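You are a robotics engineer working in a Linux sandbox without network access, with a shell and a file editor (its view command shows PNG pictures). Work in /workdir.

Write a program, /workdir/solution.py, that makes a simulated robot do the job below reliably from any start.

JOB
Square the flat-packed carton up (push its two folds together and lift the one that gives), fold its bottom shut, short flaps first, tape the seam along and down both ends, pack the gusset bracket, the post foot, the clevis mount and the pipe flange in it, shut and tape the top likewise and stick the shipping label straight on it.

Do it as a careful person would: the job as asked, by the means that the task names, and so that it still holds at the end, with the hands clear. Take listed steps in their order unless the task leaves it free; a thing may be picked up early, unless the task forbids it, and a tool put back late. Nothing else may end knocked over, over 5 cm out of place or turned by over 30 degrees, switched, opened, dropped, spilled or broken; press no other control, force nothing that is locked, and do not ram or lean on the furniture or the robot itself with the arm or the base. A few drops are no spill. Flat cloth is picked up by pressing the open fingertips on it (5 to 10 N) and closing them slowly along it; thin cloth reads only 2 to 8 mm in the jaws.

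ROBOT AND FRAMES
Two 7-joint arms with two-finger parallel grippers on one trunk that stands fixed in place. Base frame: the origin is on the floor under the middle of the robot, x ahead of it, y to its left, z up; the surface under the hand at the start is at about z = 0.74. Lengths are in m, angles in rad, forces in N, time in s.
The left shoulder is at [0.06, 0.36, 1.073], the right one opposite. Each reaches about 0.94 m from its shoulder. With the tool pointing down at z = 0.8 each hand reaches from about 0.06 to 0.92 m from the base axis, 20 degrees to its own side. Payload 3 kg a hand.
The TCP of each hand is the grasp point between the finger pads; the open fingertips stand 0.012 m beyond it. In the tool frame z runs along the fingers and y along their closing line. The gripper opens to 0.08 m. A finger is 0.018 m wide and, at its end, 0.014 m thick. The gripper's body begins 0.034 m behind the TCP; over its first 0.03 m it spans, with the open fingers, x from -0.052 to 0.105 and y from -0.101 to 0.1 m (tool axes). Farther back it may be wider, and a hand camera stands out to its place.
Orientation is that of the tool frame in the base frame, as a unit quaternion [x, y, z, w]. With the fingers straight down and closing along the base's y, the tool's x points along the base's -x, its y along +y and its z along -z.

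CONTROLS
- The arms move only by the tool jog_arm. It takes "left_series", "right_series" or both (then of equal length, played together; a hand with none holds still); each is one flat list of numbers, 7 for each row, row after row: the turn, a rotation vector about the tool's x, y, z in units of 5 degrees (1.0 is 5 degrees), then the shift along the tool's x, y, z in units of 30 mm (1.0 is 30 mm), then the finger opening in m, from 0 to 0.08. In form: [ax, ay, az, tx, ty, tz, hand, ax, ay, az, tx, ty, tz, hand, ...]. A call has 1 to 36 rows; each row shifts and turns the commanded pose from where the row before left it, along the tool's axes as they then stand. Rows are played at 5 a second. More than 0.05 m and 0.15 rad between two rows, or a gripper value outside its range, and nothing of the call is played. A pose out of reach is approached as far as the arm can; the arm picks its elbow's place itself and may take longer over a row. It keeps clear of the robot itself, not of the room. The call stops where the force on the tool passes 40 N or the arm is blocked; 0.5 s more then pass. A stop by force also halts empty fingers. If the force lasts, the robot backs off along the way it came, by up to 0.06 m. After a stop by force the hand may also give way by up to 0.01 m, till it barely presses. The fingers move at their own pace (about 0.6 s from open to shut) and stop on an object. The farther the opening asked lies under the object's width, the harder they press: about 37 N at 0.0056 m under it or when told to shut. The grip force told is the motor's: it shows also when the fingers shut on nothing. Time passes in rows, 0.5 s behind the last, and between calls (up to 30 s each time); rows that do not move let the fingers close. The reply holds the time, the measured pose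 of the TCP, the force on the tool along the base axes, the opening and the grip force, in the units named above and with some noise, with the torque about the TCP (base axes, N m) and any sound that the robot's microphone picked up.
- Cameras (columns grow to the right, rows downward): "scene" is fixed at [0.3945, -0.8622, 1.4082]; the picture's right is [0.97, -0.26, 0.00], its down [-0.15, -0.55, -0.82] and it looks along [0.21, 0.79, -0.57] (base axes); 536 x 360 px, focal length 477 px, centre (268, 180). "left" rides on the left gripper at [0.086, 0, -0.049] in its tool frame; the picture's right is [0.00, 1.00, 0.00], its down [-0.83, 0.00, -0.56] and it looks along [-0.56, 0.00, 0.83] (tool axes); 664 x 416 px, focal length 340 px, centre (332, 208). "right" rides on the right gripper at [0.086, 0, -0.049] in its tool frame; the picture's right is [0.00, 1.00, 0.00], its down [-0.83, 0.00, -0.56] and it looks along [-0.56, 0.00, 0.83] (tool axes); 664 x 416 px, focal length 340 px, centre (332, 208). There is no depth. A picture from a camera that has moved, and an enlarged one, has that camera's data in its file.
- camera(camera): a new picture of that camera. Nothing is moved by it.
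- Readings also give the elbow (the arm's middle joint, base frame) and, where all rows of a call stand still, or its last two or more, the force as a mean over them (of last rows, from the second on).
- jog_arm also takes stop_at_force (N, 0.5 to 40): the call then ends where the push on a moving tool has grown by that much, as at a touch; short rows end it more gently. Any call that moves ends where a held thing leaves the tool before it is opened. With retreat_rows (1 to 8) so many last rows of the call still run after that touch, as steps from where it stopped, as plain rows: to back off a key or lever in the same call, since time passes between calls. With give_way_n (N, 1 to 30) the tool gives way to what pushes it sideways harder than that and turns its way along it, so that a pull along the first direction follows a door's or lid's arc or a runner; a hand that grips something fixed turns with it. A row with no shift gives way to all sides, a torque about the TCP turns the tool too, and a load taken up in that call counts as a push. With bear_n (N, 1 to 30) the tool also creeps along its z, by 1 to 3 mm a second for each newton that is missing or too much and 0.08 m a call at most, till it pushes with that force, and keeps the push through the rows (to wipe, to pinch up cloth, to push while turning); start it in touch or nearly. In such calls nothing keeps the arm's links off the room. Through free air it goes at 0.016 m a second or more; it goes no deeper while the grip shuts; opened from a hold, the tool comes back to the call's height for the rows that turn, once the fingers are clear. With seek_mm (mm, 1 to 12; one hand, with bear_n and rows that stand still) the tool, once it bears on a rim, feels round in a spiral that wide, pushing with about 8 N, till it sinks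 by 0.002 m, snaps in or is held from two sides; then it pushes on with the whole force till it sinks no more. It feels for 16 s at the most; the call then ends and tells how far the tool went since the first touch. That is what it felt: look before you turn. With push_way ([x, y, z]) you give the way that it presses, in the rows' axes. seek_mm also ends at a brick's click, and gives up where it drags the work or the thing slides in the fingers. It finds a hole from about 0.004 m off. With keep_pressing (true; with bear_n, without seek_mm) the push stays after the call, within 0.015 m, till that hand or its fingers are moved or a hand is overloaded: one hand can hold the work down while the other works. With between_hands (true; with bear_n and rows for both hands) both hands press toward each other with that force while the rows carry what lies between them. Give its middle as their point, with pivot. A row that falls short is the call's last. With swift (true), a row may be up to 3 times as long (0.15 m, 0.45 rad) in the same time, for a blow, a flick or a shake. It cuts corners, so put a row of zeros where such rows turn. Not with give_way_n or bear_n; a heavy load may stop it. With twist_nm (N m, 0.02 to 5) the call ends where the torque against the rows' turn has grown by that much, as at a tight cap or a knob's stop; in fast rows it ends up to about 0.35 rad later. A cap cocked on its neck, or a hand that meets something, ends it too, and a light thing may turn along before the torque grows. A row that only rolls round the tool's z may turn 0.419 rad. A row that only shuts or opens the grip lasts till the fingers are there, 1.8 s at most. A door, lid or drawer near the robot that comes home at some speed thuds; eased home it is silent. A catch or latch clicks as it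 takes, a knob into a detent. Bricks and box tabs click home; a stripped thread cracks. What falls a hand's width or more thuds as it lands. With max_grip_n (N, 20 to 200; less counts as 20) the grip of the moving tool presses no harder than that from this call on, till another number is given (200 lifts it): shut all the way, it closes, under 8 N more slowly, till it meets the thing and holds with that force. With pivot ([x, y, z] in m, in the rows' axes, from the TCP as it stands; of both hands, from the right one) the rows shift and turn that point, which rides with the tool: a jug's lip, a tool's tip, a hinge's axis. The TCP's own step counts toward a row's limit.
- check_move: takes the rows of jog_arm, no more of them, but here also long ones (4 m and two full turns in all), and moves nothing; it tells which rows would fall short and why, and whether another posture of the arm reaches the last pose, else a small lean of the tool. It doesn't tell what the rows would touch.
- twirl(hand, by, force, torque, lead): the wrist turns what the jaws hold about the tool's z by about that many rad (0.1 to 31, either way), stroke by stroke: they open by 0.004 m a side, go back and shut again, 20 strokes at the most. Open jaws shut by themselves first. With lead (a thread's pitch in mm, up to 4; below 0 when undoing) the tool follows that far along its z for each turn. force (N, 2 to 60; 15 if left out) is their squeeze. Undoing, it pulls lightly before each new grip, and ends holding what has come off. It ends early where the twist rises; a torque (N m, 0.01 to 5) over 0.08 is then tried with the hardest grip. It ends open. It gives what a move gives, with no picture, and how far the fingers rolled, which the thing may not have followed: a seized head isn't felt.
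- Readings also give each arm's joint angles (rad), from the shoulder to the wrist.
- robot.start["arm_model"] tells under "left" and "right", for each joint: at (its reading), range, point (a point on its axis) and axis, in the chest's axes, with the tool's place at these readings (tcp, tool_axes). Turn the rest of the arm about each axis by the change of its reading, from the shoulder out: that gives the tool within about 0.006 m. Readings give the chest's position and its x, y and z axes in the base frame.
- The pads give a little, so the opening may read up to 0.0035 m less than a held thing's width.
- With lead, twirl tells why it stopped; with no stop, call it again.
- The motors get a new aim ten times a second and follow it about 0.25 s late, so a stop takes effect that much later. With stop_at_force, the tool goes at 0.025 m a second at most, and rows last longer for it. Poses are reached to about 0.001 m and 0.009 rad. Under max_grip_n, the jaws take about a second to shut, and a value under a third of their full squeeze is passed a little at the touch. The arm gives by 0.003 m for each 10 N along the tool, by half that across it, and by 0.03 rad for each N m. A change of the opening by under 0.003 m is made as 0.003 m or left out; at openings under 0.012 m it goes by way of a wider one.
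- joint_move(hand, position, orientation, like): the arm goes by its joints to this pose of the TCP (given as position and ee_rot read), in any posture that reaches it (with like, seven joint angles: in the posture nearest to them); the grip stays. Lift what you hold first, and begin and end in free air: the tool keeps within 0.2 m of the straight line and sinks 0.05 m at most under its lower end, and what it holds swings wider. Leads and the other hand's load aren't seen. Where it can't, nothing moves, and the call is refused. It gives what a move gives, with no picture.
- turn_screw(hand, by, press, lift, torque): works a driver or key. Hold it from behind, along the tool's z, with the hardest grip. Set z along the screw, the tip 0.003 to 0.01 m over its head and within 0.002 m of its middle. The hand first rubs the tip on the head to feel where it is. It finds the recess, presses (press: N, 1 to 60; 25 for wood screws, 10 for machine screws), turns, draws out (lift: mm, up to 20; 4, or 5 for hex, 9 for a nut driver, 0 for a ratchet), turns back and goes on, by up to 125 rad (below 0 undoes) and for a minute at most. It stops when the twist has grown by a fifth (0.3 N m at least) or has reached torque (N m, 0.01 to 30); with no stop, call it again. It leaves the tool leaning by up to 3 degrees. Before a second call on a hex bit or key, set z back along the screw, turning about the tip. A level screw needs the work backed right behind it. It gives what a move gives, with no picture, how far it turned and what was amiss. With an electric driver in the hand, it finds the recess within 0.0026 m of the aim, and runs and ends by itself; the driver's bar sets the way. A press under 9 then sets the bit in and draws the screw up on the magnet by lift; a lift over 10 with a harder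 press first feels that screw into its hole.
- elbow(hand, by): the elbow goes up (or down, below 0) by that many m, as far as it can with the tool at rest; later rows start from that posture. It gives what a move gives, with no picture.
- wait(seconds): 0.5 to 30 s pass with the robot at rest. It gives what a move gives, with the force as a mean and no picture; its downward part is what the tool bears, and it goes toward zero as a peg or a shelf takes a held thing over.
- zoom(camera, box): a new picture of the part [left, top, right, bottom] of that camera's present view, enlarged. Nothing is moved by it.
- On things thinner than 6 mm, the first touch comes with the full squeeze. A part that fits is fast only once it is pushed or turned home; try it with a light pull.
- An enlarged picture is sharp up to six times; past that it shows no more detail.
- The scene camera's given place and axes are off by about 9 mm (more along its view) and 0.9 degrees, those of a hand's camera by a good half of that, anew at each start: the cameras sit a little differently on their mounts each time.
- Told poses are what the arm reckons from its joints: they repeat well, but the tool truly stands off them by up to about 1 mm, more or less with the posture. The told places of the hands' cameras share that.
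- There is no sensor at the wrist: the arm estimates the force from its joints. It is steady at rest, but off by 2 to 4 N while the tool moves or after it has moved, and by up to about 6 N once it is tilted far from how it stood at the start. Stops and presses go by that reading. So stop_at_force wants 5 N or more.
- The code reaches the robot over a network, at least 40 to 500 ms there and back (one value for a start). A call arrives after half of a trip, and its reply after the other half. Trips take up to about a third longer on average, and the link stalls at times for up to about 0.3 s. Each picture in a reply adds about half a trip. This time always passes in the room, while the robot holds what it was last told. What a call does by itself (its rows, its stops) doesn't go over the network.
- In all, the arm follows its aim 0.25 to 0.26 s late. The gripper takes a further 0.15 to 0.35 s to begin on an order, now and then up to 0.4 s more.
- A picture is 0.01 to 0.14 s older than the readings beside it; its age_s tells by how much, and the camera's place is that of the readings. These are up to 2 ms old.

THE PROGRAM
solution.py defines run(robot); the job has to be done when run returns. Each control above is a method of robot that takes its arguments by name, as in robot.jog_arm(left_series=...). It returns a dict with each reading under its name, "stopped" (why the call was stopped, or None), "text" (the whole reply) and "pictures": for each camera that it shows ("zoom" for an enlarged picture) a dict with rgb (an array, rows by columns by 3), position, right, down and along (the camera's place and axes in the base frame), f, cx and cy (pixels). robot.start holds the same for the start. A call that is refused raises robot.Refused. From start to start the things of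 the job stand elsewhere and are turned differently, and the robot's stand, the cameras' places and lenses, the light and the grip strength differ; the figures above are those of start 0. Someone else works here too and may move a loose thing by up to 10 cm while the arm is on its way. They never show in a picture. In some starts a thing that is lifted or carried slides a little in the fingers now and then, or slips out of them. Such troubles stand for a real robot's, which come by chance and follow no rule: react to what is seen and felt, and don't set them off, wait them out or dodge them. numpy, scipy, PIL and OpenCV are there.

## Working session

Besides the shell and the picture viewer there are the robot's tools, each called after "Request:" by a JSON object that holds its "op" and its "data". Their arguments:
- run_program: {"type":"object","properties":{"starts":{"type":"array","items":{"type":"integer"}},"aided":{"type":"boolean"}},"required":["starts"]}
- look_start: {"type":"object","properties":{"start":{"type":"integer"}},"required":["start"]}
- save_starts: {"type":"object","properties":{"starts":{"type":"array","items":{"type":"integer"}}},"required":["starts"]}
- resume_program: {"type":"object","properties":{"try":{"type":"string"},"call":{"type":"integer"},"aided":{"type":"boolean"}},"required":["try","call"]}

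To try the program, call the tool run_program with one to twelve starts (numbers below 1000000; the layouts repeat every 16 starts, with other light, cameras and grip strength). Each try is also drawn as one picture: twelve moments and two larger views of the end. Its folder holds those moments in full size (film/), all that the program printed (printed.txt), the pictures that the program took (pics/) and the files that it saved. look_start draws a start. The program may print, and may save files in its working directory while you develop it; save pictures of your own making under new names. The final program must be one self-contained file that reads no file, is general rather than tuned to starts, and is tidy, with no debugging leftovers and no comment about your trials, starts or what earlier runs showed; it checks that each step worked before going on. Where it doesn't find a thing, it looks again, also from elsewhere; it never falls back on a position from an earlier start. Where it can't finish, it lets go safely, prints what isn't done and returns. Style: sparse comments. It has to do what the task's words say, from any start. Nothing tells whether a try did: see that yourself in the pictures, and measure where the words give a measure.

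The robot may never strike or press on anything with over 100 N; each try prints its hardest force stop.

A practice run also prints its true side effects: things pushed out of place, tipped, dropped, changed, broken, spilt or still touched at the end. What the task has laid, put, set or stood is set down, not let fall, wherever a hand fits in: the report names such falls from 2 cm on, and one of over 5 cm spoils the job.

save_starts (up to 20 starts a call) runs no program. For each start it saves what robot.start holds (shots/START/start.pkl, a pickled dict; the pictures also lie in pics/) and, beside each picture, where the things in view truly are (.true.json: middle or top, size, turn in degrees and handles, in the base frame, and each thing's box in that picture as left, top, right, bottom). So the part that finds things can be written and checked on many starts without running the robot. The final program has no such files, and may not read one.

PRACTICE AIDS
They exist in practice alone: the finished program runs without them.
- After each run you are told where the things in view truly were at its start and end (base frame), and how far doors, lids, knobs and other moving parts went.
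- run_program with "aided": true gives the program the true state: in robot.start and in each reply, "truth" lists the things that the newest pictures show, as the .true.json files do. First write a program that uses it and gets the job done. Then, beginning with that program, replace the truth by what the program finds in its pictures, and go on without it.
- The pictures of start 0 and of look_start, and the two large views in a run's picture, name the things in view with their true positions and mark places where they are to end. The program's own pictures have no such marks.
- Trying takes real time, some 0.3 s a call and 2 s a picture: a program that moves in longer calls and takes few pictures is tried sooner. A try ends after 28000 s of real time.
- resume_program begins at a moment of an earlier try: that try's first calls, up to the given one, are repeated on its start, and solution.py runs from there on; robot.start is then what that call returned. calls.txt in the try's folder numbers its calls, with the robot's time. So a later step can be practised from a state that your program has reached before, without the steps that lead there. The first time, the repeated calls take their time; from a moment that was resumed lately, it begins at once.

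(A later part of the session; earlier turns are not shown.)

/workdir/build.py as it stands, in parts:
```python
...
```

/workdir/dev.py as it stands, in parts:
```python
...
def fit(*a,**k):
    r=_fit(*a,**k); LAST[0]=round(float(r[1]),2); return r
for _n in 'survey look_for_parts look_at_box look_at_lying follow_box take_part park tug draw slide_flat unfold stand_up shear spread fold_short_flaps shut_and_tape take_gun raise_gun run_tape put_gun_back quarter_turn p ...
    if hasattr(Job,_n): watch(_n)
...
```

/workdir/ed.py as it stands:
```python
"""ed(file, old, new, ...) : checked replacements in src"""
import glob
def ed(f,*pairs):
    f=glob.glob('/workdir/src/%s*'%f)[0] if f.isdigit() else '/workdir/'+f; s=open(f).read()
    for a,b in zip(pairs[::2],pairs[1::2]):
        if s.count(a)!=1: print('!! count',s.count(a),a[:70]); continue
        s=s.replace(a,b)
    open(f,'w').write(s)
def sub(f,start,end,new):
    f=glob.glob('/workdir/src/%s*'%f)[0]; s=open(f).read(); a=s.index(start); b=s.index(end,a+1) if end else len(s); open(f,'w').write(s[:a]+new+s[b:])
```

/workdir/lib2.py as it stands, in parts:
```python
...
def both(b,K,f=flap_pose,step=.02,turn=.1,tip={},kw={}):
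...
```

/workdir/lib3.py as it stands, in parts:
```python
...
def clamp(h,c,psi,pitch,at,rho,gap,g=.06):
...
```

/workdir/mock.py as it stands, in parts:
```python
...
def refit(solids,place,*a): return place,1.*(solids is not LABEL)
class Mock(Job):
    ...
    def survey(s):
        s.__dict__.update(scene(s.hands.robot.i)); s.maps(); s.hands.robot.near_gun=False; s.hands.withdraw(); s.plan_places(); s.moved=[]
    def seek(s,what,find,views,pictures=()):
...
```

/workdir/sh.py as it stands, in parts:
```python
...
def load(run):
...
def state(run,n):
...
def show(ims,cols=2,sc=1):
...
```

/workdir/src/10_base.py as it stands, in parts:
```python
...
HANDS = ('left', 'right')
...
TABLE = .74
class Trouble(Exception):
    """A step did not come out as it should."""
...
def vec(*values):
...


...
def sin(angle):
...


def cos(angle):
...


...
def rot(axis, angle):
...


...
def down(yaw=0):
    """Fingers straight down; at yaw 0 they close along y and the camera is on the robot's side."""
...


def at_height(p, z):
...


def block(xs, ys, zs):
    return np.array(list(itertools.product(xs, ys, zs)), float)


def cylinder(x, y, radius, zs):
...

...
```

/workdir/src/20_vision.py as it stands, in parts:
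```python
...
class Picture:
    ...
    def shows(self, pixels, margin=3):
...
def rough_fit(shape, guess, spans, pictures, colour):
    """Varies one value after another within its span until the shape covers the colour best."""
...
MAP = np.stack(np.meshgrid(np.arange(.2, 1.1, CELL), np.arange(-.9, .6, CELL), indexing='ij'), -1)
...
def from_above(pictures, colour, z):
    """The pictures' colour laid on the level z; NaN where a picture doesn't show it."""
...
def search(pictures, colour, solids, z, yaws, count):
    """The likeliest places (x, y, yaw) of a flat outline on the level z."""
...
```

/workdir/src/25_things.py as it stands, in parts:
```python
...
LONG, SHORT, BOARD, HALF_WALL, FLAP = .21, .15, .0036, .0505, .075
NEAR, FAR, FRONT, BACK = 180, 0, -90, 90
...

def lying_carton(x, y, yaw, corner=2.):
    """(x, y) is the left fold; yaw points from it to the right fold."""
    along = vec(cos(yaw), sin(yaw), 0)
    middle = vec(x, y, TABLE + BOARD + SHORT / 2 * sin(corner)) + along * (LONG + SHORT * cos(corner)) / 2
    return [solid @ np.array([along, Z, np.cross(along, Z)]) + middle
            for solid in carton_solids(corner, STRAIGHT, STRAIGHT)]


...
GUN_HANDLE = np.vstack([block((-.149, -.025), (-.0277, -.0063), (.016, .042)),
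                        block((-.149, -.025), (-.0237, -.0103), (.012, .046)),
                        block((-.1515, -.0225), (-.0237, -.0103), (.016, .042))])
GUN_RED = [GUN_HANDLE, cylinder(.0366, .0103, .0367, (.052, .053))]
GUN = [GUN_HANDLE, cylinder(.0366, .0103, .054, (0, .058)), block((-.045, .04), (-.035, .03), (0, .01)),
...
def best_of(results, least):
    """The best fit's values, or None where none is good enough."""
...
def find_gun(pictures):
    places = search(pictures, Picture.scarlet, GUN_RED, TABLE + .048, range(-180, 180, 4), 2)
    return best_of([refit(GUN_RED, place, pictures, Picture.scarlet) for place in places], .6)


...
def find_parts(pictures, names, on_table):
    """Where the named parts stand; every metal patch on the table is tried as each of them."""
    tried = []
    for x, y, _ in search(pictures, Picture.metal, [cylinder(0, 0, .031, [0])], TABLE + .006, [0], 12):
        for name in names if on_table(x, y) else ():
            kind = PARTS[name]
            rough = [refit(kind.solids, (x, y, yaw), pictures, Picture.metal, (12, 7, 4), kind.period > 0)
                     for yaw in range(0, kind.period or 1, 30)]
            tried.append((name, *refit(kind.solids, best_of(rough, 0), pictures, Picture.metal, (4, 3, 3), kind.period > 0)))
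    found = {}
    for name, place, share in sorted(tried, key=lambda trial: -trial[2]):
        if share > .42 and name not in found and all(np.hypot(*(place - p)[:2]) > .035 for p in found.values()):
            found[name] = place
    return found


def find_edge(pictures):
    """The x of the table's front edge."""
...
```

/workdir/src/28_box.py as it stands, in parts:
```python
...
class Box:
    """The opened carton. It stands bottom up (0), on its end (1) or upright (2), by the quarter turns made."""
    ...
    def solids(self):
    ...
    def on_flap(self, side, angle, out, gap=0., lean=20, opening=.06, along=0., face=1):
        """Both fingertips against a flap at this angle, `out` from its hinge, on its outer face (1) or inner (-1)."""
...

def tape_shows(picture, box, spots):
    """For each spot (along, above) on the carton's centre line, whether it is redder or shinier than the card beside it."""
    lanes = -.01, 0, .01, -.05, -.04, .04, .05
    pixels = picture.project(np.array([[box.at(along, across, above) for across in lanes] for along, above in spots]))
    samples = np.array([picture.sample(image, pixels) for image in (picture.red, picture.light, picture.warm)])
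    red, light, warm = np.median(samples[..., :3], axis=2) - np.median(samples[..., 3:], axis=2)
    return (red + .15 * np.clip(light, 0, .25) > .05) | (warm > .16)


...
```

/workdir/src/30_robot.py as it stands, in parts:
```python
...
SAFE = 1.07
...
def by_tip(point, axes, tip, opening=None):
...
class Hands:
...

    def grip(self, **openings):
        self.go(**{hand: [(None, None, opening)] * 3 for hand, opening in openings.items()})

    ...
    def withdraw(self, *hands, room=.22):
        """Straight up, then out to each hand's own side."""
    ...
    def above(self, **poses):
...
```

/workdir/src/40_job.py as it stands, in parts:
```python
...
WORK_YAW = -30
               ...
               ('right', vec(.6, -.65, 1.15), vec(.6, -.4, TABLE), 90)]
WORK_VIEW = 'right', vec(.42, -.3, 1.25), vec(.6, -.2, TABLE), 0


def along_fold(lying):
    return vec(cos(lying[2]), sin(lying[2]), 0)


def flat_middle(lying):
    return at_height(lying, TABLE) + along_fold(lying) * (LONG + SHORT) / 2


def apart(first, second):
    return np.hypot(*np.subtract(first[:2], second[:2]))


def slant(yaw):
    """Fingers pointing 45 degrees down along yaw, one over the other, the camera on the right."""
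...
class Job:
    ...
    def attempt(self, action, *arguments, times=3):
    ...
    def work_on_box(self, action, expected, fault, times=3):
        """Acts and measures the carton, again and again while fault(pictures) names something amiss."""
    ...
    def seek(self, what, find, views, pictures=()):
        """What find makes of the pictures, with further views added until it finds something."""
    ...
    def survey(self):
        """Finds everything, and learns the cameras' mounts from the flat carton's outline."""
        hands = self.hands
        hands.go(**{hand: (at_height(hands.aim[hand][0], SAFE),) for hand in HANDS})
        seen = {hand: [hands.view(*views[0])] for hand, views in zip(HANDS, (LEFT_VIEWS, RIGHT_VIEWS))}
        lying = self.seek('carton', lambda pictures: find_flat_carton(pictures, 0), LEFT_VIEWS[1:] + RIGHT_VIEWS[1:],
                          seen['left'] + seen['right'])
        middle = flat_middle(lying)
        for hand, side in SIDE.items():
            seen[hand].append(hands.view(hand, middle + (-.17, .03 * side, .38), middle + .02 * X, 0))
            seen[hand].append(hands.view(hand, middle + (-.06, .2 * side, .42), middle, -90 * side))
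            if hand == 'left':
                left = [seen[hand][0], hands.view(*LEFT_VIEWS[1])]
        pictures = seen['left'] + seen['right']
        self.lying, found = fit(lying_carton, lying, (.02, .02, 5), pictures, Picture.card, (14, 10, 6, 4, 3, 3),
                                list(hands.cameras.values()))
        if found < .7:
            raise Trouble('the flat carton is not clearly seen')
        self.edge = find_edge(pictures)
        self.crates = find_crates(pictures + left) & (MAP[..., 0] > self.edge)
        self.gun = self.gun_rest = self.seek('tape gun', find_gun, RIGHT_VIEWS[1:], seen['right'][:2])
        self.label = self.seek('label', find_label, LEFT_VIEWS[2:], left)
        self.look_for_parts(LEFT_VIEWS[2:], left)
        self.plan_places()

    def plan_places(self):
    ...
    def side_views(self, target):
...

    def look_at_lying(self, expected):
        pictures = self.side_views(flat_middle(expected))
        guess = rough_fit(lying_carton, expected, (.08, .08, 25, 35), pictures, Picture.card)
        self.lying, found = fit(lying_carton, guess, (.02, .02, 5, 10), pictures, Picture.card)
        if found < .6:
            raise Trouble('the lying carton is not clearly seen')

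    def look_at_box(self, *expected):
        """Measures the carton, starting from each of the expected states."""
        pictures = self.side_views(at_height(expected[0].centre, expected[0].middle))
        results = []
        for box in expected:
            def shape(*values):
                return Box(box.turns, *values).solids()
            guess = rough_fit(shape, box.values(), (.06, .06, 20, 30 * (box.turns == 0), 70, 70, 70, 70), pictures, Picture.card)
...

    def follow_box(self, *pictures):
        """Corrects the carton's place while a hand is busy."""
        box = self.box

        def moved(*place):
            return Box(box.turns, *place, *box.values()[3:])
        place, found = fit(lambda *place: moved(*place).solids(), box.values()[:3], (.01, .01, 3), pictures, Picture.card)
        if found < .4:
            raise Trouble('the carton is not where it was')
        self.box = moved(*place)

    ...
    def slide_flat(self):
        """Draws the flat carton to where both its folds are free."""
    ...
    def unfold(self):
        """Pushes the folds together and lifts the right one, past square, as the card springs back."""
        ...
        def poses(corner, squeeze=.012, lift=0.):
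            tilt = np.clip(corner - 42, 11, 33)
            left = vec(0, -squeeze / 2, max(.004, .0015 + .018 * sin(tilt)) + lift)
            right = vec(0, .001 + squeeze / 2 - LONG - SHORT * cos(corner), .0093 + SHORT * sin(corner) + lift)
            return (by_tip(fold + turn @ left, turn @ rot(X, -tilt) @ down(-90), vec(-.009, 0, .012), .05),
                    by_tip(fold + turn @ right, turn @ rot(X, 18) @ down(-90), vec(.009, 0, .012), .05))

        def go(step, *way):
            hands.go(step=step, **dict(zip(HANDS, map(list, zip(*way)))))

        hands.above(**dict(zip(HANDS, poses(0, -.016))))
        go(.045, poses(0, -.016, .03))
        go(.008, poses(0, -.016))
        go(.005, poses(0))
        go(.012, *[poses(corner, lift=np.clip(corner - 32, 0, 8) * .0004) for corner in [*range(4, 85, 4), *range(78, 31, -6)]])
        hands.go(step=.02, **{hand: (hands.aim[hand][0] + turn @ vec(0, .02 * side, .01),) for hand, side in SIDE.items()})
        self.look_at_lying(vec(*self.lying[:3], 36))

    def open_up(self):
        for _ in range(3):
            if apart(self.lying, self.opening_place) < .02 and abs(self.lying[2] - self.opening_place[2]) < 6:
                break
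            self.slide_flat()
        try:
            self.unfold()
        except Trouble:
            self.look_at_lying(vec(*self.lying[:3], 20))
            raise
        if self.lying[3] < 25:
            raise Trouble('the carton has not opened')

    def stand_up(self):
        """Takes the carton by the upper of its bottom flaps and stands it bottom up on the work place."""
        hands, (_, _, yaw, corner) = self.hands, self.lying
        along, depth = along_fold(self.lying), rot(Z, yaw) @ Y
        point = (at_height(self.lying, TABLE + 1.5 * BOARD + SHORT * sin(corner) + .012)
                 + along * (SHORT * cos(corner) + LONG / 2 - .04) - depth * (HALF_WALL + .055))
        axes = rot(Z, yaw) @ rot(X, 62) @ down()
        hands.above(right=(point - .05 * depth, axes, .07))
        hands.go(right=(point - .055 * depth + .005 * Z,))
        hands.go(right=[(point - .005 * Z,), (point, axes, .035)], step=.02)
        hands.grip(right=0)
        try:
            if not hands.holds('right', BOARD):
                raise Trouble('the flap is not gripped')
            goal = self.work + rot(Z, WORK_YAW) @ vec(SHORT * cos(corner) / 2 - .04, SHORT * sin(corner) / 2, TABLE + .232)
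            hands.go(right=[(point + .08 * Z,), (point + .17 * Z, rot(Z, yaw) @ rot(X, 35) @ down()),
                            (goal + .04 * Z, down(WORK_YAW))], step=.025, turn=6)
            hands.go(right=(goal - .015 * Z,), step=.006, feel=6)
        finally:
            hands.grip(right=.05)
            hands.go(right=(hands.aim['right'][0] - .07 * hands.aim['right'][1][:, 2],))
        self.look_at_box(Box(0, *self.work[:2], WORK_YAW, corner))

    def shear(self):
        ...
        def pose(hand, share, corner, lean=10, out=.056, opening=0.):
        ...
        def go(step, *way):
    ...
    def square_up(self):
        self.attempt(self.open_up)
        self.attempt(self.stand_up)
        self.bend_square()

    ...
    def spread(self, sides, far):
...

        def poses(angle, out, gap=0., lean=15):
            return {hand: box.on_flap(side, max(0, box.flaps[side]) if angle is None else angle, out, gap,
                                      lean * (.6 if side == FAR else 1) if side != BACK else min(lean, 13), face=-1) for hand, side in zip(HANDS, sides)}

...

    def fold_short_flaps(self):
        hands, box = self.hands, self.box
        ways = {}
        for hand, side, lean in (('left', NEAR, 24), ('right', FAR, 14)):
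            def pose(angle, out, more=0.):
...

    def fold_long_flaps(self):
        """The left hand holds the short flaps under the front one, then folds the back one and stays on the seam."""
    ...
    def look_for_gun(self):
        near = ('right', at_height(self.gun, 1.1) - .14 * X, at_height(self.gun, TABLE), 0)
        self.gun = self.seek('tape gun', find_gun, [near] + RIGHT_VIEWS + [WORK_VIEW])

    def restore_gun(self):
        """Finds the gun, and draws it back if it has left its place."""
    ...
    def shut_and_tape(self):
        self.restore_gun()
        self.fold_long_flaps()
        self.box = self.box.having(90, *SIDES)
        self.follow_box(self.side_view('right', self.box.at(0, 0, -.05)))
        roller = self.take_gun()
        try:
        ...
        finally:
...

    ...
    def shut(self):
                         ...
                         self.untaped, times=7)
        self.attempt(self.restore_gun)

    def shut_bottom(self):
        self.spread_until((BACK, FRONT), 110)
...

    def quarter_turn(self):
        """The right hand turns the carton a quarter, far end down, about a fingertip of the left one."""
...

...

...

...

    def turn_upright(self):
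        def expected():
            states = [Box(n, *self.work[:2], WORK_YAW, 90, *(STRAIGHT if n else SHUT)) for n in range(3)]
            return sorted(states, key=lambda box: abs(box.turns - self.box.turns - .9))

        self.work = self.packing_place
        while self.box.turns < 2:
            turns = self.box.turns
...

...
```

```bash
cd /workdir; awk '$1>=176 && $1<=200' runs/054_start12/log.txt | cut -c1-170 | head -20; cat > tmp/t1.py <<'E'
exec(open('/workdir/sh.py').read())
S=load('054_start12')
ns=[n for n in S if n>187][:4]; print(ns)
for n in ns: print({k:(v['centre'],v['yaw'],v.get('tilt')) for k,v in S[n]['T'].items() if k in('red tape gun','flat-packed carton')})
show([S[n]['pic']['rgb'] for n in ns[1:3]],2,.9)
E
python3 tmp/t1.py
```

```text
181 t337 raise_gun
184 t346 !! raise_gun the tape gun has slipped
184 t346 put_gun_back
187 t355   > heard: thud
187 t355   > stopped in row 19 (right hand): the held thing left the tool
187 t355 !! put_gun_back stopped in row 19 (right hand): the held thing left the tool; the commanded pose is now the measured one
187 t355 !! shut_and_tape stopped in row 19 (right hand): the held thing left the tool; the commanded pose is now the measured one
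194 t364 !! look_at_box the carton is not clearly seen
194 t364 look_at_box 0 [ 0.5769 -0.1391] [-28  89  90  90  90  90] [0.18] | C[ 0.585 -0.057  0.866] y11 t90 bB:47 bw:93 fB:45 lB:89 lw:87 rB:89 rw:87 
194 t364 shut_and_tape
[190, 193, 194, 210]
{'flat-packed carton': ([0.585, -0.057, 0.866], 11.0, 90)}
{'flat-packed carton': ([0.585, -0.057, 0.866], 11.0, 90)}
{'flat-packed carton': ([0.585, -0.057, 0.866], 11.0, 90)}
{'flat-packed carton': ([0.585, -0.063, 0.866], 11.0, 89), 'red tape gun': ([0.491, -0.184, 0.767], -37.0, 176)}
```

View /workdir/tmp/a.png

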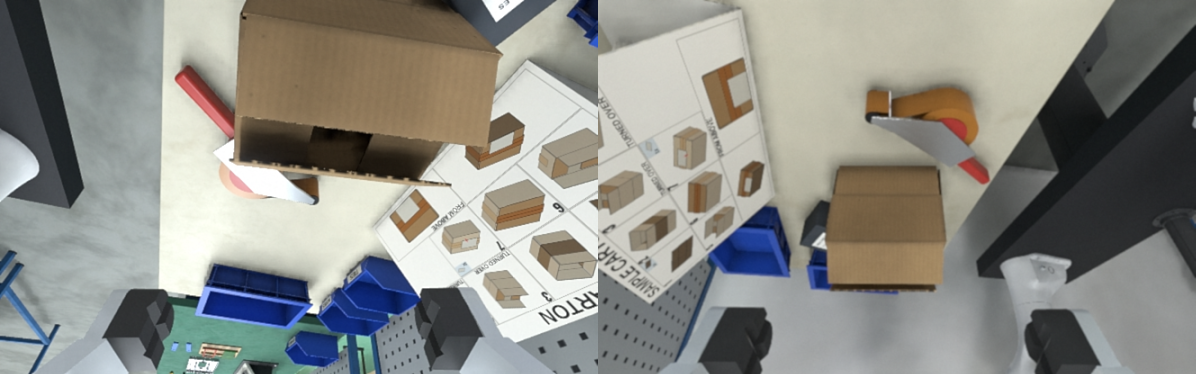

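```bash
cd /workdir; cat > tmp/e1.py <<'E'
import sys; sys.path.insert(0,'/workdir')
from ed import *
ed('30','''    def grip(self, **openings):''','''    def both(self, *way, **options):
        """Moves the two hands through pairs of poses."""
        return self.go(**dict(zip(HANDS, map(list, zip(*way)))), **options)

    def grip(self, **openings):''')
sub('40',"    def look_at_lying(","    def follow_box(",'''    def look_at_lying(self, expected):
        pictures = self.side_views(flat_middle(expected))
        self.lying = self.seek('lying carton', lambda pictures: find_lying(pictures, expected), WIDE_VIEWS, pictures)

    def look_at_box(self, *expected):
        """Measures the carton, starting from each of the expected states."""
        pictures = self.side_views(at_height(expected[0].centre, expected[0].middle))
        self.box = self.seek('carton', lambda pictures: find_box(pictures, expected), WIDE_VIEWS, pictures)
        self.hands.safe = 1 if self.box.turns == 2 else SAFE
        if apart(self.box.centre, expected[0].centre) > .05:
            return self.side_views(at_height(self.box.centre, self.box.middle))
        return pictures

''')
ed('28','''def tape_shows(''','''def card_middle(pictures, z):
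    """The middle of the largest patch that every picture shows as card on the level z."""
    card = from_above(pictures, Picture.card, z)
    card = (card.min(axis=0).filled(0) > .5) & (card.count(axis=0) > 1)
    patches = cv2.connectedComponents(card.astype('u1'))[1]
    largest = patches == np.bincount(patches.ravel(), minlength=2)[1:].argmax() + 1
    return MAP[largest].mean(axis=0) if largest.any() else vec(0, 0)


def find_lying(pictures, expected):
    def fitted(start):
        guess = rough_fit(lying_carton, start, (.08, .08, 25, 35), pictures, Picture.card)
        return fit(lying_carton, guess, (.02, .02, 5, 10), pictures, Picture.card)

    results = [fitted(expected)]
    if results[0][1] < .6:
        shift = card_middle(pictures, TABLE + .01) - flat_middle(expected)[:2]
        results.append(fitted(expected + (*shift, 0, 0)))
    return best_of(results, .6)


def find_box(pictures, expected):
    """The expected states are tried where they are expected and then where the card shows."""
    def fitted(turns, start):
        def shape(*values):
            return Box(turns, *values).solids()
        guess = rough_fit(shape, start, (.06, .06, 20, 30 * (turns == 0), 70, 70, 70, 70), pictures, Picture.card)
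        values, found = fit(shape, guess, (.02, .02, 5, 10, 10, 10, 10, 10), pictures, Picture.card)
        return Box(turns, *values), found

    results = []
    for box in expected:
        results.append(fitted(box.turns, box.values()))
        if results[-1][1] > .85:
            break
    if best_of(results, .6) is None:
        results = [fitted(box.turns, vec(*card_middle(pictures, box.middle), box.yaw + turn, *box.values()[3:]))
                   for box in expected[:2] for turn in (0, -45, 45)]
    return best_of(results, .6)


def tape_shows(''')
ed('40','''def along_fold(lying):
    return vec(cos(lying[2]), sin(lying[2]), 0)


def flat_middle(lying):
    return at_height(lying, TABLE) + along_fold(lying) * (LONG + SHORT) / 2


def apart(first, second):
    return np.hypot(*np.subtract(first[:2], second[:2]))


''','',"WORK_VIEW = 'right', vec(.42, -.3, 1.25), vec(.6, -.2, TABLE), 0\n","WIDE_VIEWS = [('right', vec(.42, -.3, 1.25), vec(.6, -.2, TABLE), 0), ('left', vec(.42, .1, 1.25), vec(.6, -.05, TABLE), 0)]\n",
"RIGHT_VIEWS + [WORK_VIEW]","RIGHT_VIEWS + WIDE_VIEWS",
"        self.lying, found = fit(lying_carton, lying, (.02, .02, 5), pictures, Picture.card, (14, 10, 6, 4, 3, 3),\n                                list(hands.cameras.values()))",
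"        lying, found = fit(lying_carton, lying, (.02, .02, 5), pictures, Picture.card, (14, 10, 6, 4, 3, 3), [*hands.cameras.values()])",
"        self.edge = find_edge(pictures)\n","        self.lying, self.edge = vec(*lying, 2), find_edge(pictures)\n")
ed('10','''def block(''','''def apart(first, second):
    return np.hypot(*np.subtract(first[:2], second[:2]))


def block(''')
ed('25','''def lying_carton(x, y, yaw, corner=2.):''','''def along_fold(lying):
    return vec(cos(lying[2]), sin(lying[2]), 0)


def flat_middle(lying):
    return at_height(lying, TABLE) + along_fold(lying) * (LONG + SHORT) / 2


def lying_carton(x, y, yaw, corner=2.):''',"all(np.hypot(*(place - p)[:2]) > .035 for p in found.values())","all(apart(place, other) > .035 for other in found.values())")
# unfold / stand
ed('40','''        def go(step, *way):
            hands.go(step=step, **dict(zip(HANDS, map(list, zip(*way)))))

        hands.above(**dict(zip(HANDS, poses(0, -.016))))
        go(.045, poses(0, -.016, .03))
        go(.008, poses(0, -.016))
        go(.005, poses(0))
        go(.012, *[poses(corner, lift=np.clip(corner - 32, 0, 8) * .0004) for corner in [*range(4, 85, 4), *range(78, 31, -6)]])
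''','''        hands.above(*poses(0, -.016))
        hands.both(poses(0, -.016, .03))
        hands.both(poses(0, -.016), step=.008)
        hands.both(poses(0), step=.005)
        corners = *range(4, 85, 4), *range(78, 31, -6)
        hands.both(*[poses(corner, lift=np.clip(corner - 32, 0, 8) * .0004) for corner in corners], step=.012)
''')
sub('40',"    def open_up(self):","    def stand_up(self):",'''    def open_up(self):
        self.look_at_lying(self.lying)
        if self.lying[3] < 25:
            for _ in range(3):
                if apart(self.lying, self.opening_place) > .02 or abs(self.lying[2] - self.opening_place[2]) > 6:
                    self.slide_flat()
            self.unfold()
        if self.lying[3] < 25:
            raise Trouble('the carton has not opened')
        self.stand_up()

''')
ed('40',"        self.look_at_box(Box(0, *self.work[:2], WORK_YAW, corner))\n","",
'''        self.attempt(self.open_up)
        self.attempt(self.stand_up)
''','''        self.attempt(self.open_up, times=4)
        self.look_at_box(Box(0, *self.work[:2], WORK_YAW, self.lying[3]))
''',
'''        def go(step, *way):
            hands.go(step=step, turn=6, **{hand: [pose(hand, *point) for point in way] for hand in HANDS})

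        hands.above(**{hand: pose(hand, 0, box.corner, 0, .15, .05) for hand in reversed(HANDS)})
''','''        def go(step, *way):
            hands.both(*[[pose(hand, *point) for hand in HANDS] for point in way], step=step, turn=6)

        hands.above(**{hand: pose(hand, 0, box.corner, 0, .15, .05) for hand in reversed(HANDS)})
''')
E
python3 tmp/e1.py; grep -n "above(" src/40_job.py
```

```text
307:        hands.above(right=(start, down(first_yaw), .08))
335:        hands.above(*poses(0, -.016))
362:        hands.above(right=(point - .05 * depth, axes, .07))
391:        hands.above(**{hand: pose(hand, 0, box.corner, 0, .15, .05) for hand in reversed(HANDS)})
431:        hands.above(**poses(None, .15, .01, 18))
446:        hands.above(**{hand: way[0][0] for hand, way in ways.items()})
473:        hands.above(right=front(-25, .2), left=over(0, .048, .15))
691:        hands.above(**poses(start, 0, .03))
```

```bash
cd /workdir; cat > tmp/e1.py <<'E'
import sys; sys.path.insert(0,'/workdir')
from ed import *
ed('30','''        """Moves the two hands through pairs of poses."""
        return self.go(**dict(zip(HANDS, map(list, zip(*way)))), **options)
''','''        """Moves the two hands through a way of {hand: pose}."""
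        return self.go(**{hand: [poses[hand] for poses in way] for hand in HANDS}, **options)
''')
ed('40','''            return (by_tip(fold + turn @ left, turn @ rot(X, -tilt) @ down(-90), vec(-.009, 0, .012), .05),
                    by_tip(fold + turn @ right, turn @ rot(X, 18) @ down(-90), vec(.009, 0, .012), .05))
''','''            return {'left': by_tip(fold + turn @ left, turn @ rot(X, -tilt) @ down(-90), vec(-.009, 0, .012), .05),
                    'right': by_tip(fold + turn @ right, turn @ rot(X, 18) @ down(-90), vec(.009, 0, .012), .05)}
''',"hands.above(*poses(0, -.016))","hands.above(**poses(0, -.016))",
"hands.both(*[[pose(hand, *point) for hand in HANDS] for point in way], step=step, turn=6)","hands.both(*[{hand: pose(hand, *point) for hand in HANDS} for point in way], step=step, turn=6)")
sub('40',"        def poses(angle, out, gap=0., lean=15):","    def fold_short_flaps",'''        def pose(side, angle, out, gap, lean):
            lean = {FAR: .6 * lean, BACK: min(lean, 13)}.get(side, lean)
            return box.on_flap(side, max(0, box.flaps[side]) if angle is None else angle, out, gap, lean, face=-1)

        def poses(angle, out, gap=0., lean=15):
            return {hand: pose(side, angle, out, gap, lean) for hand, side in zip(HANDS, sides)}

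        hands.above(**poses(None, .15, .01, 18))
        hands.both(poses(None, .11, .006, 18), poses(None, .058, .006, 18), step=.03)
        hands.both(*[poses(-angle, .055, lean=15 + max(0, angle - 90) / 4) for angle in np.linspace(0, far, 14)], step=.012)
        hands.both(*[poses(-angle, .055) for angle in (100, 80, 50, 30)], poses(-10, .15, lean=20), step=.02)

''')
sub('40',"    def quarter_turn(self):","    def turn_upright(self):",'''    def take_by_walls(self, point, roll):
        hands, yaw = self.hands, self.box.yaw
        hands.above(**clamp(point, yaw, roll, .03))
        for gap, step in ((.02, .03), (.004, .006), (-.003, .003)):
            hands.both(clamp(point, yaw, roll, gap), step=step, turn=6)

    def shift_box(self):
        """Slides the carton back to the work place between both hands."""
        box = self.box
        start, goal = (at_height(point, box.middle + .015) for point in (box.centre, self.work))
        self.take_by_walls(start, 0)
        self.hands.both(*[clamp(start + (goal - start) * share, box.yaw + (WORK_YAW - box.yaw) * share, 0, -.003)
                          for share in np.linspace(0, 1, 8)], step=.01, turn=4)
        self.hands.both(clamp(goal, WORK_YAW, 0, .004), clamp(goal, WORK_YAW, 0, .025), step=.005)

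    def astray(self, pictures=None):
        box = self.box
        return (apart(box.centre, self.work) > .03 or abs(box.yaw - WORK_YAW) > 12) and 'the carton is not on the work place'

    def restore_box(self):
        if self.astray():
            self.work_on_box(self.shift_box, lambda: [Box(self.box.turns, *self.work[:2], WORK_YAW, *self.box.values()[3:]), self.box],
                             self.astray)

    def quarter_turn(self):
        """The right hand turns the carton a quarter, far end down, about a fingertip of the left one."""
        hands, box = self.hands, self.box
        start, goal, roll = at_height(box.centre, box.middle), at_height(self.work, TABLE + LONG / 2 + BOARD), 55
        if box.turns:
            start += rot(Z, box.yaw) @ vec(-.037, 0, .01)
            goal, roll = self.work + rot(Z, WORK_YAW) @ vec(.01, 0, TABLE + .089), 80

        def poses(point, share, gap=-.003):
            return clamp(point, box.yaw + (WORK_YAW - box.yaw) * share, 90 * share - roll, gap)

        self.take_by_walls(start, -roll)
        hands.both(*[poses(at_height(start + (goal - start) * share, TABLE + .18), share) for share in np.linspace(0, 1, 16)],
                   poses(goal + .01 * Z, 1), step=.015, turn=6)
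        hands.both(poses(goal - .001 * Z, 1), step=.004)
        hands.both(poses(goal, 1, .004), poses(goal, 1, .025), step=.005)

''')
ed('28','''def card_middle(''','''def clamp(point, yaw, roll, gap):
    """Two fingertips of the right hand and one of the left at the carton's long walls, either side of the point."""
    turn, level = rot(Z, yaw), rot(Y, 70) @ down()
    across = turn @ Y * (SHORT / 2 + BOARD + gap)
    return {'right': by_tip(point - across, turn @ rot(Y, roll) @ rot(Z, -90) @ level, vec(.009, 0, .012), .06),
            'left': by_tip(point + across, turn @ rot(Z, 102) @ level, vec(.009, -.012, .012), 0)}


def card_middle(''')
ed('40','''        self.restore_gun()
        self.fold_long_flaps()
''','''        self.restore_gun()
        self.restore_box()
        self.fold_long_flaps()
''','''        self.attempt(self.restore_gun)
''','''        self.attempt(self.restore_gun)
        self.restore_box()
''')
E
python3 tmp/e1.py; python3 - <<'E'
exec(open('/workdir/sh.py').read())
import re
for d in sorted(glob.glob('/workdir/runs/068*')):
    if not os.path.exists(d+'/states.pkl'): continue
    st=pickle.load(open(d+'/states.pkl','rb')); o=[]
    for n,(name,_) in st.items():
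        if name in('shut_and_tape','take_label','quarter_turn'):
            j=state(d.split('/')[-1],n)
            if j.box.turns!=1 and not(name=='quarter_turn' and 0): o.append('%s%d:%d,%d'%(name[0],j.box.turns,1000*apart(j.box.centre,j.work),j.box.yaw-WORK_YAW))
    print(d[-7:],*o)
E
```

```text
start17 s0:3,-3 q0:36,1 s2:9,0 t2:9,1
start18 s0:11,2 q0:13,9
start19 s0:6,-3 q0:27,5 s2:11,0 t2:11,0
start20 s0:8,-3 q0:36,0 s2:14,-1 t2:13,0
start22 s0:11,0 q0:27,7 s2:8,0 t2:6,1
start24
start25 s0:6,0 s0:8,5 q0:31,8 s2:8,1 s2:11,1 s2:10,1 t2:8,1
start27 s0:1,-1 s0:14,0 s0:23,-1 q0:7,1 s2:17,0 s2:19,0 s2:19,0 t2:29,-1
start28 s0:2,-3 q0:42,2 s2:10,0 t2:8,1
start29
```

```bash
cd /workdir; cat > tmp/e1.py <<'E'
import sys; sys.path.insert(0,'/workdir')
from ed import *
ed('40','''        if self.astray():
            self.work_on_box(self.shift_box, lambda: [Box(self.box.turns, *self.work[:2], WORK_YAW, *self.box.values()[3:]), self.box],
                             self.astray)
''','''        def expected():
            return Box(self.box.turns, *self.work[:2], WORK_YAW, *self.box.values()[3:]), self.box

        if self.astray() and min(self.box.flaps[FRONT], self.box.flaps[BACK]) > 0:
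            self.work_on_box(self.shift_box, expected, self.astray)
''')
ed('25','''    return best_of([refit(GUN_RED, place, pictures, Picture.scarlet) for place in places], .6)
''','''    place = best_of([refit(GUN_RED, place, pictures, Picture.scarlet) for place in places], .6)
    return place if place is not None and refit([GUN_HUB], place, pictures, Picture.scarlet, (3, 3), False)[1] > .5 else None
''',"GUN_RED = [GUN_HANDLE, cylinder(.0366, .0103, .0367, (.052, .053))]","GUN_HUB = cylinder(.0366, .0103, .0367, (.052, .053))\nGUN_RED = [GUN_HANDLE, GUN_HUB]")
ed('mock.py',"s.hands.withdraw(); s.plan_places()","s.gun_rest=s.gun; s.lying=vec(*s.lying,2); s.hands.withdraw(); s.plan_places()")
ed('dev.py',"tug draw ","tug draw shift_box ")
E
python3 tmp/e1.py; cat > tmp/t1.py <<'E'
exec(open('/workdir/sh.py').read())
o=[]
for d in sorted(glob.glob('/workdir/runs/068*')+glob.glob('/workdir/runs/054*')):
    S=load(d.split('/')[-1])
    for n,s in S.items():
        if s['where'][:2]==['seek','look_for_gun'] or (s['cam']=='right' and n<8):
            p=[s['get']()]; pl=search(p, Picture.scarlet, GUN_RED, TABLE + .048, range(-180, 180, 4), 2); r=[refit(GUN_RED, q, p, Picture.scarlet) for q in pl]
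            if r:
                q,f=max(r,key=lambda x:x[1]); o.append((round(f,2),round(refit([GUN_HUB],q,p,Picture.scarlet,(3,3),False)[1],2),d[-11:],n))
print(len(o),sorted(o,key=lambda x:x[1])[:8],sorted(o)[:5])
E
python3 tmp/t1.py | sed 's/np.float64//g'; timeout 500 python3 mock.py 2 14 | cut -c1-600
```

```text
45 [((0.62), (0.65), '068_start25', 7), ((0.61), (0.71), '/054_start9', 7), ((0.87), (0.83), '068_start22', 7), ((0.98), (1.0), '/054_start1', 7), ((1.0), (1.0), '054_start12', 7), ((0.75), (1.0), '054_start14', 7), ((1.0), (1.0), '054_start15', 7), ((0.96), (1.0), '/054_start2', 7)] [((0.61), (0.71), '/054_start9', 7), ((0.62), (0.65), '068_start25', 7), ((0.74), (1.0), '068_start27', 560), ((0.74), (1.0), '068_start28', 192), ((0.75), (1.0), '/054_start4', 7)]
2 t999 work[ 0.63 -0.15] moved post(0.64 0.14)>(0.64 0.14) clev(0.77 0.07)>(0.77 0.08) guss(0.66 0.04)>(0.59 0.21)
   run_tape0 arms 38, fold_short_flaps2 r-miss -4, run_tape2 arms 38
14 t979 work[ 0.57 -0.18] moved guss(0.39 0.06)>(0.40 0.09) clev(0.52 0.04)>(0.48 0.09)
   run_tape0 r-poster 3, run_tape0 arms 38, close_on2 l-feeder 1, fold_short_flaps2 r-poster 9, run_tape2 r-poster -9, run_tape2 arms 38
```

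```bash
cd /workdir; ./build.py
```

```text
90580
```

Request:
{"op": "run_program", "data": {"starts": [32,37,39,138,46,47,34,40,45,41,43,44], "aided": true}}

```text
start 32: the program ran to its end; ended at 981 s after 527 calls; force stops 0; side effects: none; picture: runs/076_start32/film.png
truly, at the start (base frame, m): flat-packed carton middle [0.654, -0.143, 0.742], turned -102.0 degrees; gusset bracket middle [0.476, -0.092, 0.759], turned 95.0 degrees; flat-packed carton inside top [0.611, -0.134, 0.818], turned -102.0 degrees; post foot middle [0.454, 0.173, 0.759], turned -78.0 degrees; clevis mount middle [0.464, 0.054, 0.759], turned 125.0 degrees; pipe flange middle [0.566, 0.156, 0.758], turned 127.0 degrees; shipping label middle [0.7, 0.06, 0.815], turned -90.0 degrees; small crate middle [0.66, 0.33, 0.777], turned 1.0 degrees; label feeder middle [0.726, 0.06, 0.777], turned -90.0 degrees; flat-packed carton back bottom flap middle [0.536, -0.271, 0.751], turned to 0.0 degrees (shut 90.0, open 0.0); flat-packed carton back wall middle [0.623, -0.29, 0.751], turned to 178.0 degrees (shut 90.0, open 0.0); flat-packed carton right bottom flap middle [0.534, -0.302, 0.744], turned to -0.0 degrees (shut 90.0, open 0.0); flat-packed carton front bottom flap middle [0.567, -0.125, 0.742], turned to 0.0 degrees (shut 90.0, open 0.0); flat-packed carton right wall middle [0.617, -0.319, 0.744], turned to 2.0 degrees (shut 90.0, open 0.0); flat-packed carton left bottom flap middle [0.577, -0.096, 0.748], turned to 0.0 degrees (shut 90.0, open 0.0); flat-packed carton left wall middle [0.66, -0.114, 0.748], turned to 2.0 degrees (shut 90.0, open 0.0)
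truly, at the end (base frame, m): flat-packed carton middle [0.533, -0.246, 0.792], turned 152.0 degrees; shipping label middle [0.583, -0.145, 0.845], turned -118.0 degrees; flat-packed carton right top flap middle [0.506, -0.143, 0.839], turned to 89.8 degrees (shut 90.0, open 0.0); flat-packed carton back top flap middle [0.581, -0.141, 0.843], turned to 90.1 degrees (shut 90.0, open 0.0); flat-packed carton right wall middle [0.471, -0.127, 0.792], turned to 87.4 degrees (shut 90.0, open 0.0); flat-packed carton back wall middle [0.599, -0.107, 0.792], turned to 92.6 degrees (shut 90.0, open 0.0); red tape gun middle [0.615, -0.573, 0.769], turned 5.0 degrees; flat-packed carton front top flap middle [0.551, -0.212, 0.843], turned to 90.1 degrees (shut 90.0, open 0.0); flat-packed carton left top flap middle [0.626, -0.21, 0.839], turned to 89.8 degrees (shut 90.0, open 0.0); label feeder middle [0.726, 0.06, 0.777], turned -90.0 degrees; flat-packed carton left wall middle [0.66, -0.226, 0.792], turned to 87.4 degrees (shut 90.0, open 0.0)
truly, parts that move: flat-packed carton back bottom flap turns from 90 (shut) to 0 (open) degrees: 0 at the start, -105.5 to 90.3 on the way, 90 at the end; flat-packed carton back wall turns from 90 (shut) to 0 (open) degrees: 178 at the start, 45 to 178 on the way, 92.6 at the end; flat-packed carton right bottom flap turns from 90 (shut) to 0 (open) degrees: -0 at the start, -9.7 to 121.7 on the way, 89.7 at the end; flat-packed carton front bottom flap turns from 90 (shut) to 0 (open) degrees: 0 at the start, -108.8 to 90.3 on the way, 90 at the end; flat-packed carton right wall turns from 90 (shut) to 0 (open) degrees: 2 at the start, 2 to 135 on the way, 87.4 at the end; flat-packed carton left bottom flap turns from 90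 (shut) to 0 (open) degrees: 0 at the start, -9.6 to 117.3 on the way, 89.7 at the end; flat-packed carton left wall turns from 90 (shut) to 0 (open) degrees: 2 at the start, 2 to 135 on the way, 87.4 at the end; flat-packed carton back top flap turns from 90 (shut) to 0 (open) degrees: 0 at the start, -133.8 to 90.3 on the way, 90.1 at the end
Trying again: the gusset bracket is not where it was
Interrupted: what was held has left the fingers

start 37: the program ran to its end; ended at 1400 s after 732 calls; force stops 0; side effects: none; picture: runs/076_start37/film.png
truly, at the start (base frame, m): flat-packed carton middle [0.608, -0.165, 0.742], turned -91.0 degrees; gusset bracket middle [0.487, 0.012, 0.759], turned 154.0 degrees; flat-packed carton inside top [0.563, -0.164, 0.818], turned -91.0 degrees; post foot middle [0.556, 0.195, 0.759], turned -58.0 degrees; clevis mount middle [0.679, 0.214, 0.759], turned -8.0 degrees; pipe flange middle [0.575, 0.102, 0.758], turned -161.0 degrees; shipping label middle [0.7, 0.11, 0.815], turned -90.0 degrees; flat-packed carton back wall middle [0.606, -0.314, 0.751], turned to 178.0 degrees (shut 90.0, open 0.0); flat-packed carton back bottom flap middle [0.517, -0.314, 0.751], turned to 0.0 degrees (shut 90.0, open 0.0); flat-packed carton left wall middle [0.608, -0.134, 0.748], turned to 2.0 degrees (shut 90.0, open 0.0); flat-packed carton front bottom flap middle [0.519, -0.164, 0.742], turned to 0.0 degrees (shut 90.0, open 0.0); flat-packed carton left bottom flap middle [0.523, -0.134, 0.748], turned to 0.0 degrees (shut 90.0, open 0.0); flat-packed carton right wall middle [0.606, -0.345, 0.744], turned to 2.0 degrees (shut 90.0, open 0.0); flat-packed carton right bottom flap middle [0.521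, -0.344, 0.744], turned to -0.0 degrees (shut 90.0, open 0.0); small crate middle [0.66, 0.38, 0.777], turned 1.0 degrees; flat-packed carton back top flap middle [0.695, -0.315, 0.751], turned to 0.0 degrees (shut 90.0, open 0.0)
truly, at the end (base frame, m): flat-packed carton middle [0.541, -0.254, 0.792], turned 152.0 degrees; shipping label middle [0.59, -0.154, 0.845], turned -118.0 degrees; flat-packed carton right top flap middle [0.515, -0.151, 0.839], turned to 89.8 degrees (shut 90.0, open 0.0); flat-packed carton back top flap middle [0.59, -0.149, 0.843], turned to 90.1 degrees (shut 90.0, open 0.0); red tape gun middle [0.614, -0.522, 0.769], turned 5.0 degrees; flat-packed carton right wall middle [0.481, -0.134, 0.792], turned to 87.4 degrees (shut 90.0, open 0.0); flat-packed carton back wall middle [0.608, -0.115, 0.792], turned to 92.6 degrees (shut 90.0, open 0.0); flat-packed carton front top flap middle [0.56, -0.22, 0.843], turned to 90.1 degrees (shut 90.0, open 0.0); flat-packed carton left top flap middle [0.635, -0.219, 0.839], turned to 89.8 degrees (shut 90.0, open 0.0); label feeder middle [0.727, 0.108, 0.777], turned -89.0 degrees; flat-packed carton left wall middle [0.669, -0.235, 0.792], turned to 87.4 degrees (shut 90.0, open 0.0)
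truly, parts that move: flat-packed carton back wall turns from 90 (shut) to 0 (open) degrees: 178 at the start, 45 to 178 on the way, 92.6 at the end; flat-packed carton back bottom flap turns from 90 (shut) to 0 (open) degrees: 0 at the start, -105 to 90.3 on the way, 90 at the end; flat-packed carton left wall turns from 90 (shut) to 0 (open) degrees: 2 at the start, 2 to 135 on the way, 87.4 at the end; flat-packed carton front bottom flap turns from 90 (shut) to 0 (open) degrees: 0 at the start, -109.3 to 90 on the way, 90 at the end; flat-packed carton left bottom flap turns from 90 (shut) to 0 (open) degrees: 0 at the start, -9.4 to 119.3 on the way, 89.7 at the end; flat-packed carton right wall turns from 90 (shut) to 0 (open) degrees: 2 at the start, 2 to 135 on the way, 87.4 at the end; flat-packed carton right bottom flap turns from 90 (shut) to 0 (open) degrees: -0 at the start, -9.7 to 120.9 on the way, 89.7 at the end; flat-packed carton back top flap turns from 90 (shut) to 0 (open) degrees: 0 at the start, -134.5 to 90.3 on the way, 90.1 at the end
Trying again: the clevis mount is not gripped
Interrupted: what was held has left the fingers
Trying again: the long flaps are not held shut
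Trying again: what was held has left the fingers
Interrupted: what was held has left the fingers
Trying again: the long flaps are not held shut
Trying again: the tape does not go down both ends

start 39: the program ran to its end; ended at 575 s after 343 calls; force stops 0; side effects: none; picture: runs/076_start39/film.png
truly, at the start (base frame, m): flat-packed carton middle [0.703, -0.189, 0.742], turned -81.0 degrees; gusset bracket middle [0.591, 0.071, 0.759], turned 156.0 degrees; flat-packed carton inside top [0.659, -0.197, 0.818], turned -81.0 degrees; post foot middle [0.599, 0.184, 0.759], turned 151.0 degrees; clevis mount middle [0.724, 0.068, 0.759], turned 155.0 degrees; pipe flange middle [0.713, 0.153, 0.758], turned 149.0 degrees; shipping label middle [0.85, 0.06, 0.815], turned -90.0 degrees; flat-packed carton left bottom flap middle [0.614, -0.174, 0.748], turned to 0.0 degrees (shut 90.0, open 0.0); flat-packed carton front bottom flap middle [0.615, -0.204, 0.742], turned to 0.0 degrees (shut 90.0, open 0.0); flat-packed carton back bottom flap middle [0.64, -0.352, 0.751], turned to 0.0 degrees (shut 90.0, open 0.0); flat-packed carton left wall middle [0.698, -0.16, 0.748], turned to 2.0 degrees (shut 90.0, open 0.0); flat-packed carton right bottom flap middle [0.649, -0.381, 0.744], turned to -0.0 degrees (shut 90.0, open 0.0); flat-packed carton back wall middle [0.727, -0.337, 0.751], turned to 178.0 degrees (shut 90.0, open 0.0); flat-packed carton right wall middle [0.732, -0.367, 0.744], turned to 2.0 degrees (shut 90.0, open 0.0); small crate middle [0.81, 0.33, 0.777], turned 1.0 degrees; flat-packed carton left top flap middle [0.781, -0.146, 0.748], turned to 0.0 degrees (shut 90.0, open 0.0)
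truly, at the end (base frame, m): flat-packed carton middle [0.573, -0.214, 0.866], turned -35.0 degrees; gusset bracket middle [0.601, 0.27, 0.759], turned 180.0 degrees; post foot middle [0.599, 0.184, 0.759], turned 151.0 degrees; clevis mount middle [0.6, 0.345, 0.759], turned 180.0 degrees; shipping label middle [0.85, 0.06, 0.815], turned -90.0 degrees; flat-packed carton back bottom flap middle [0.651, -0.115, 0.943], turned to 46.6 degrees (shut 90.0, open 0.0); flat-packed carton left bottom flap middle [0.563, -0.115, 0.914], turned to 88.5 degrees (shut 90.0, open 0.0); flat-packed carton left wall middle [0.533, -0.091, 0.866], turned to 87.6 degrees (shut 90.0, open 0.0); flat-packed carton front bottom flap middle [0.589, -0.192, 0.944], turned to 46.1 degrees (shut 90.0, open 0.0); flat-packed carton back wall middle [0.667, -0.093, 0.866], turned to 92.4 degrees (shut 90.0, open 0.0); flat-packed carton right bottom flap middle [0.677, -0.192, 0.914], turned to 88.6 degrees (shut 90.0, open 0.0); flat-packed carton right wall middle [0.707, -0.215, 0.866], turned to 87.6 degrees (shut 90.0, open 0.0); flat-packed carton left top flap middle [0.533, -0.091, 0.782], turned to -1.2 degrees (shut 90.0, open 0.0); flat-packed carton back top flap middle [0.667, -0.093, 0.778], turned to 0.9 degrees (shut 90.0, open 0.0); flat-packed carton right top flap middle [0.705, -0.214, 0.782], turned to 4.1 degrees (shut 90.0, open 0.0)
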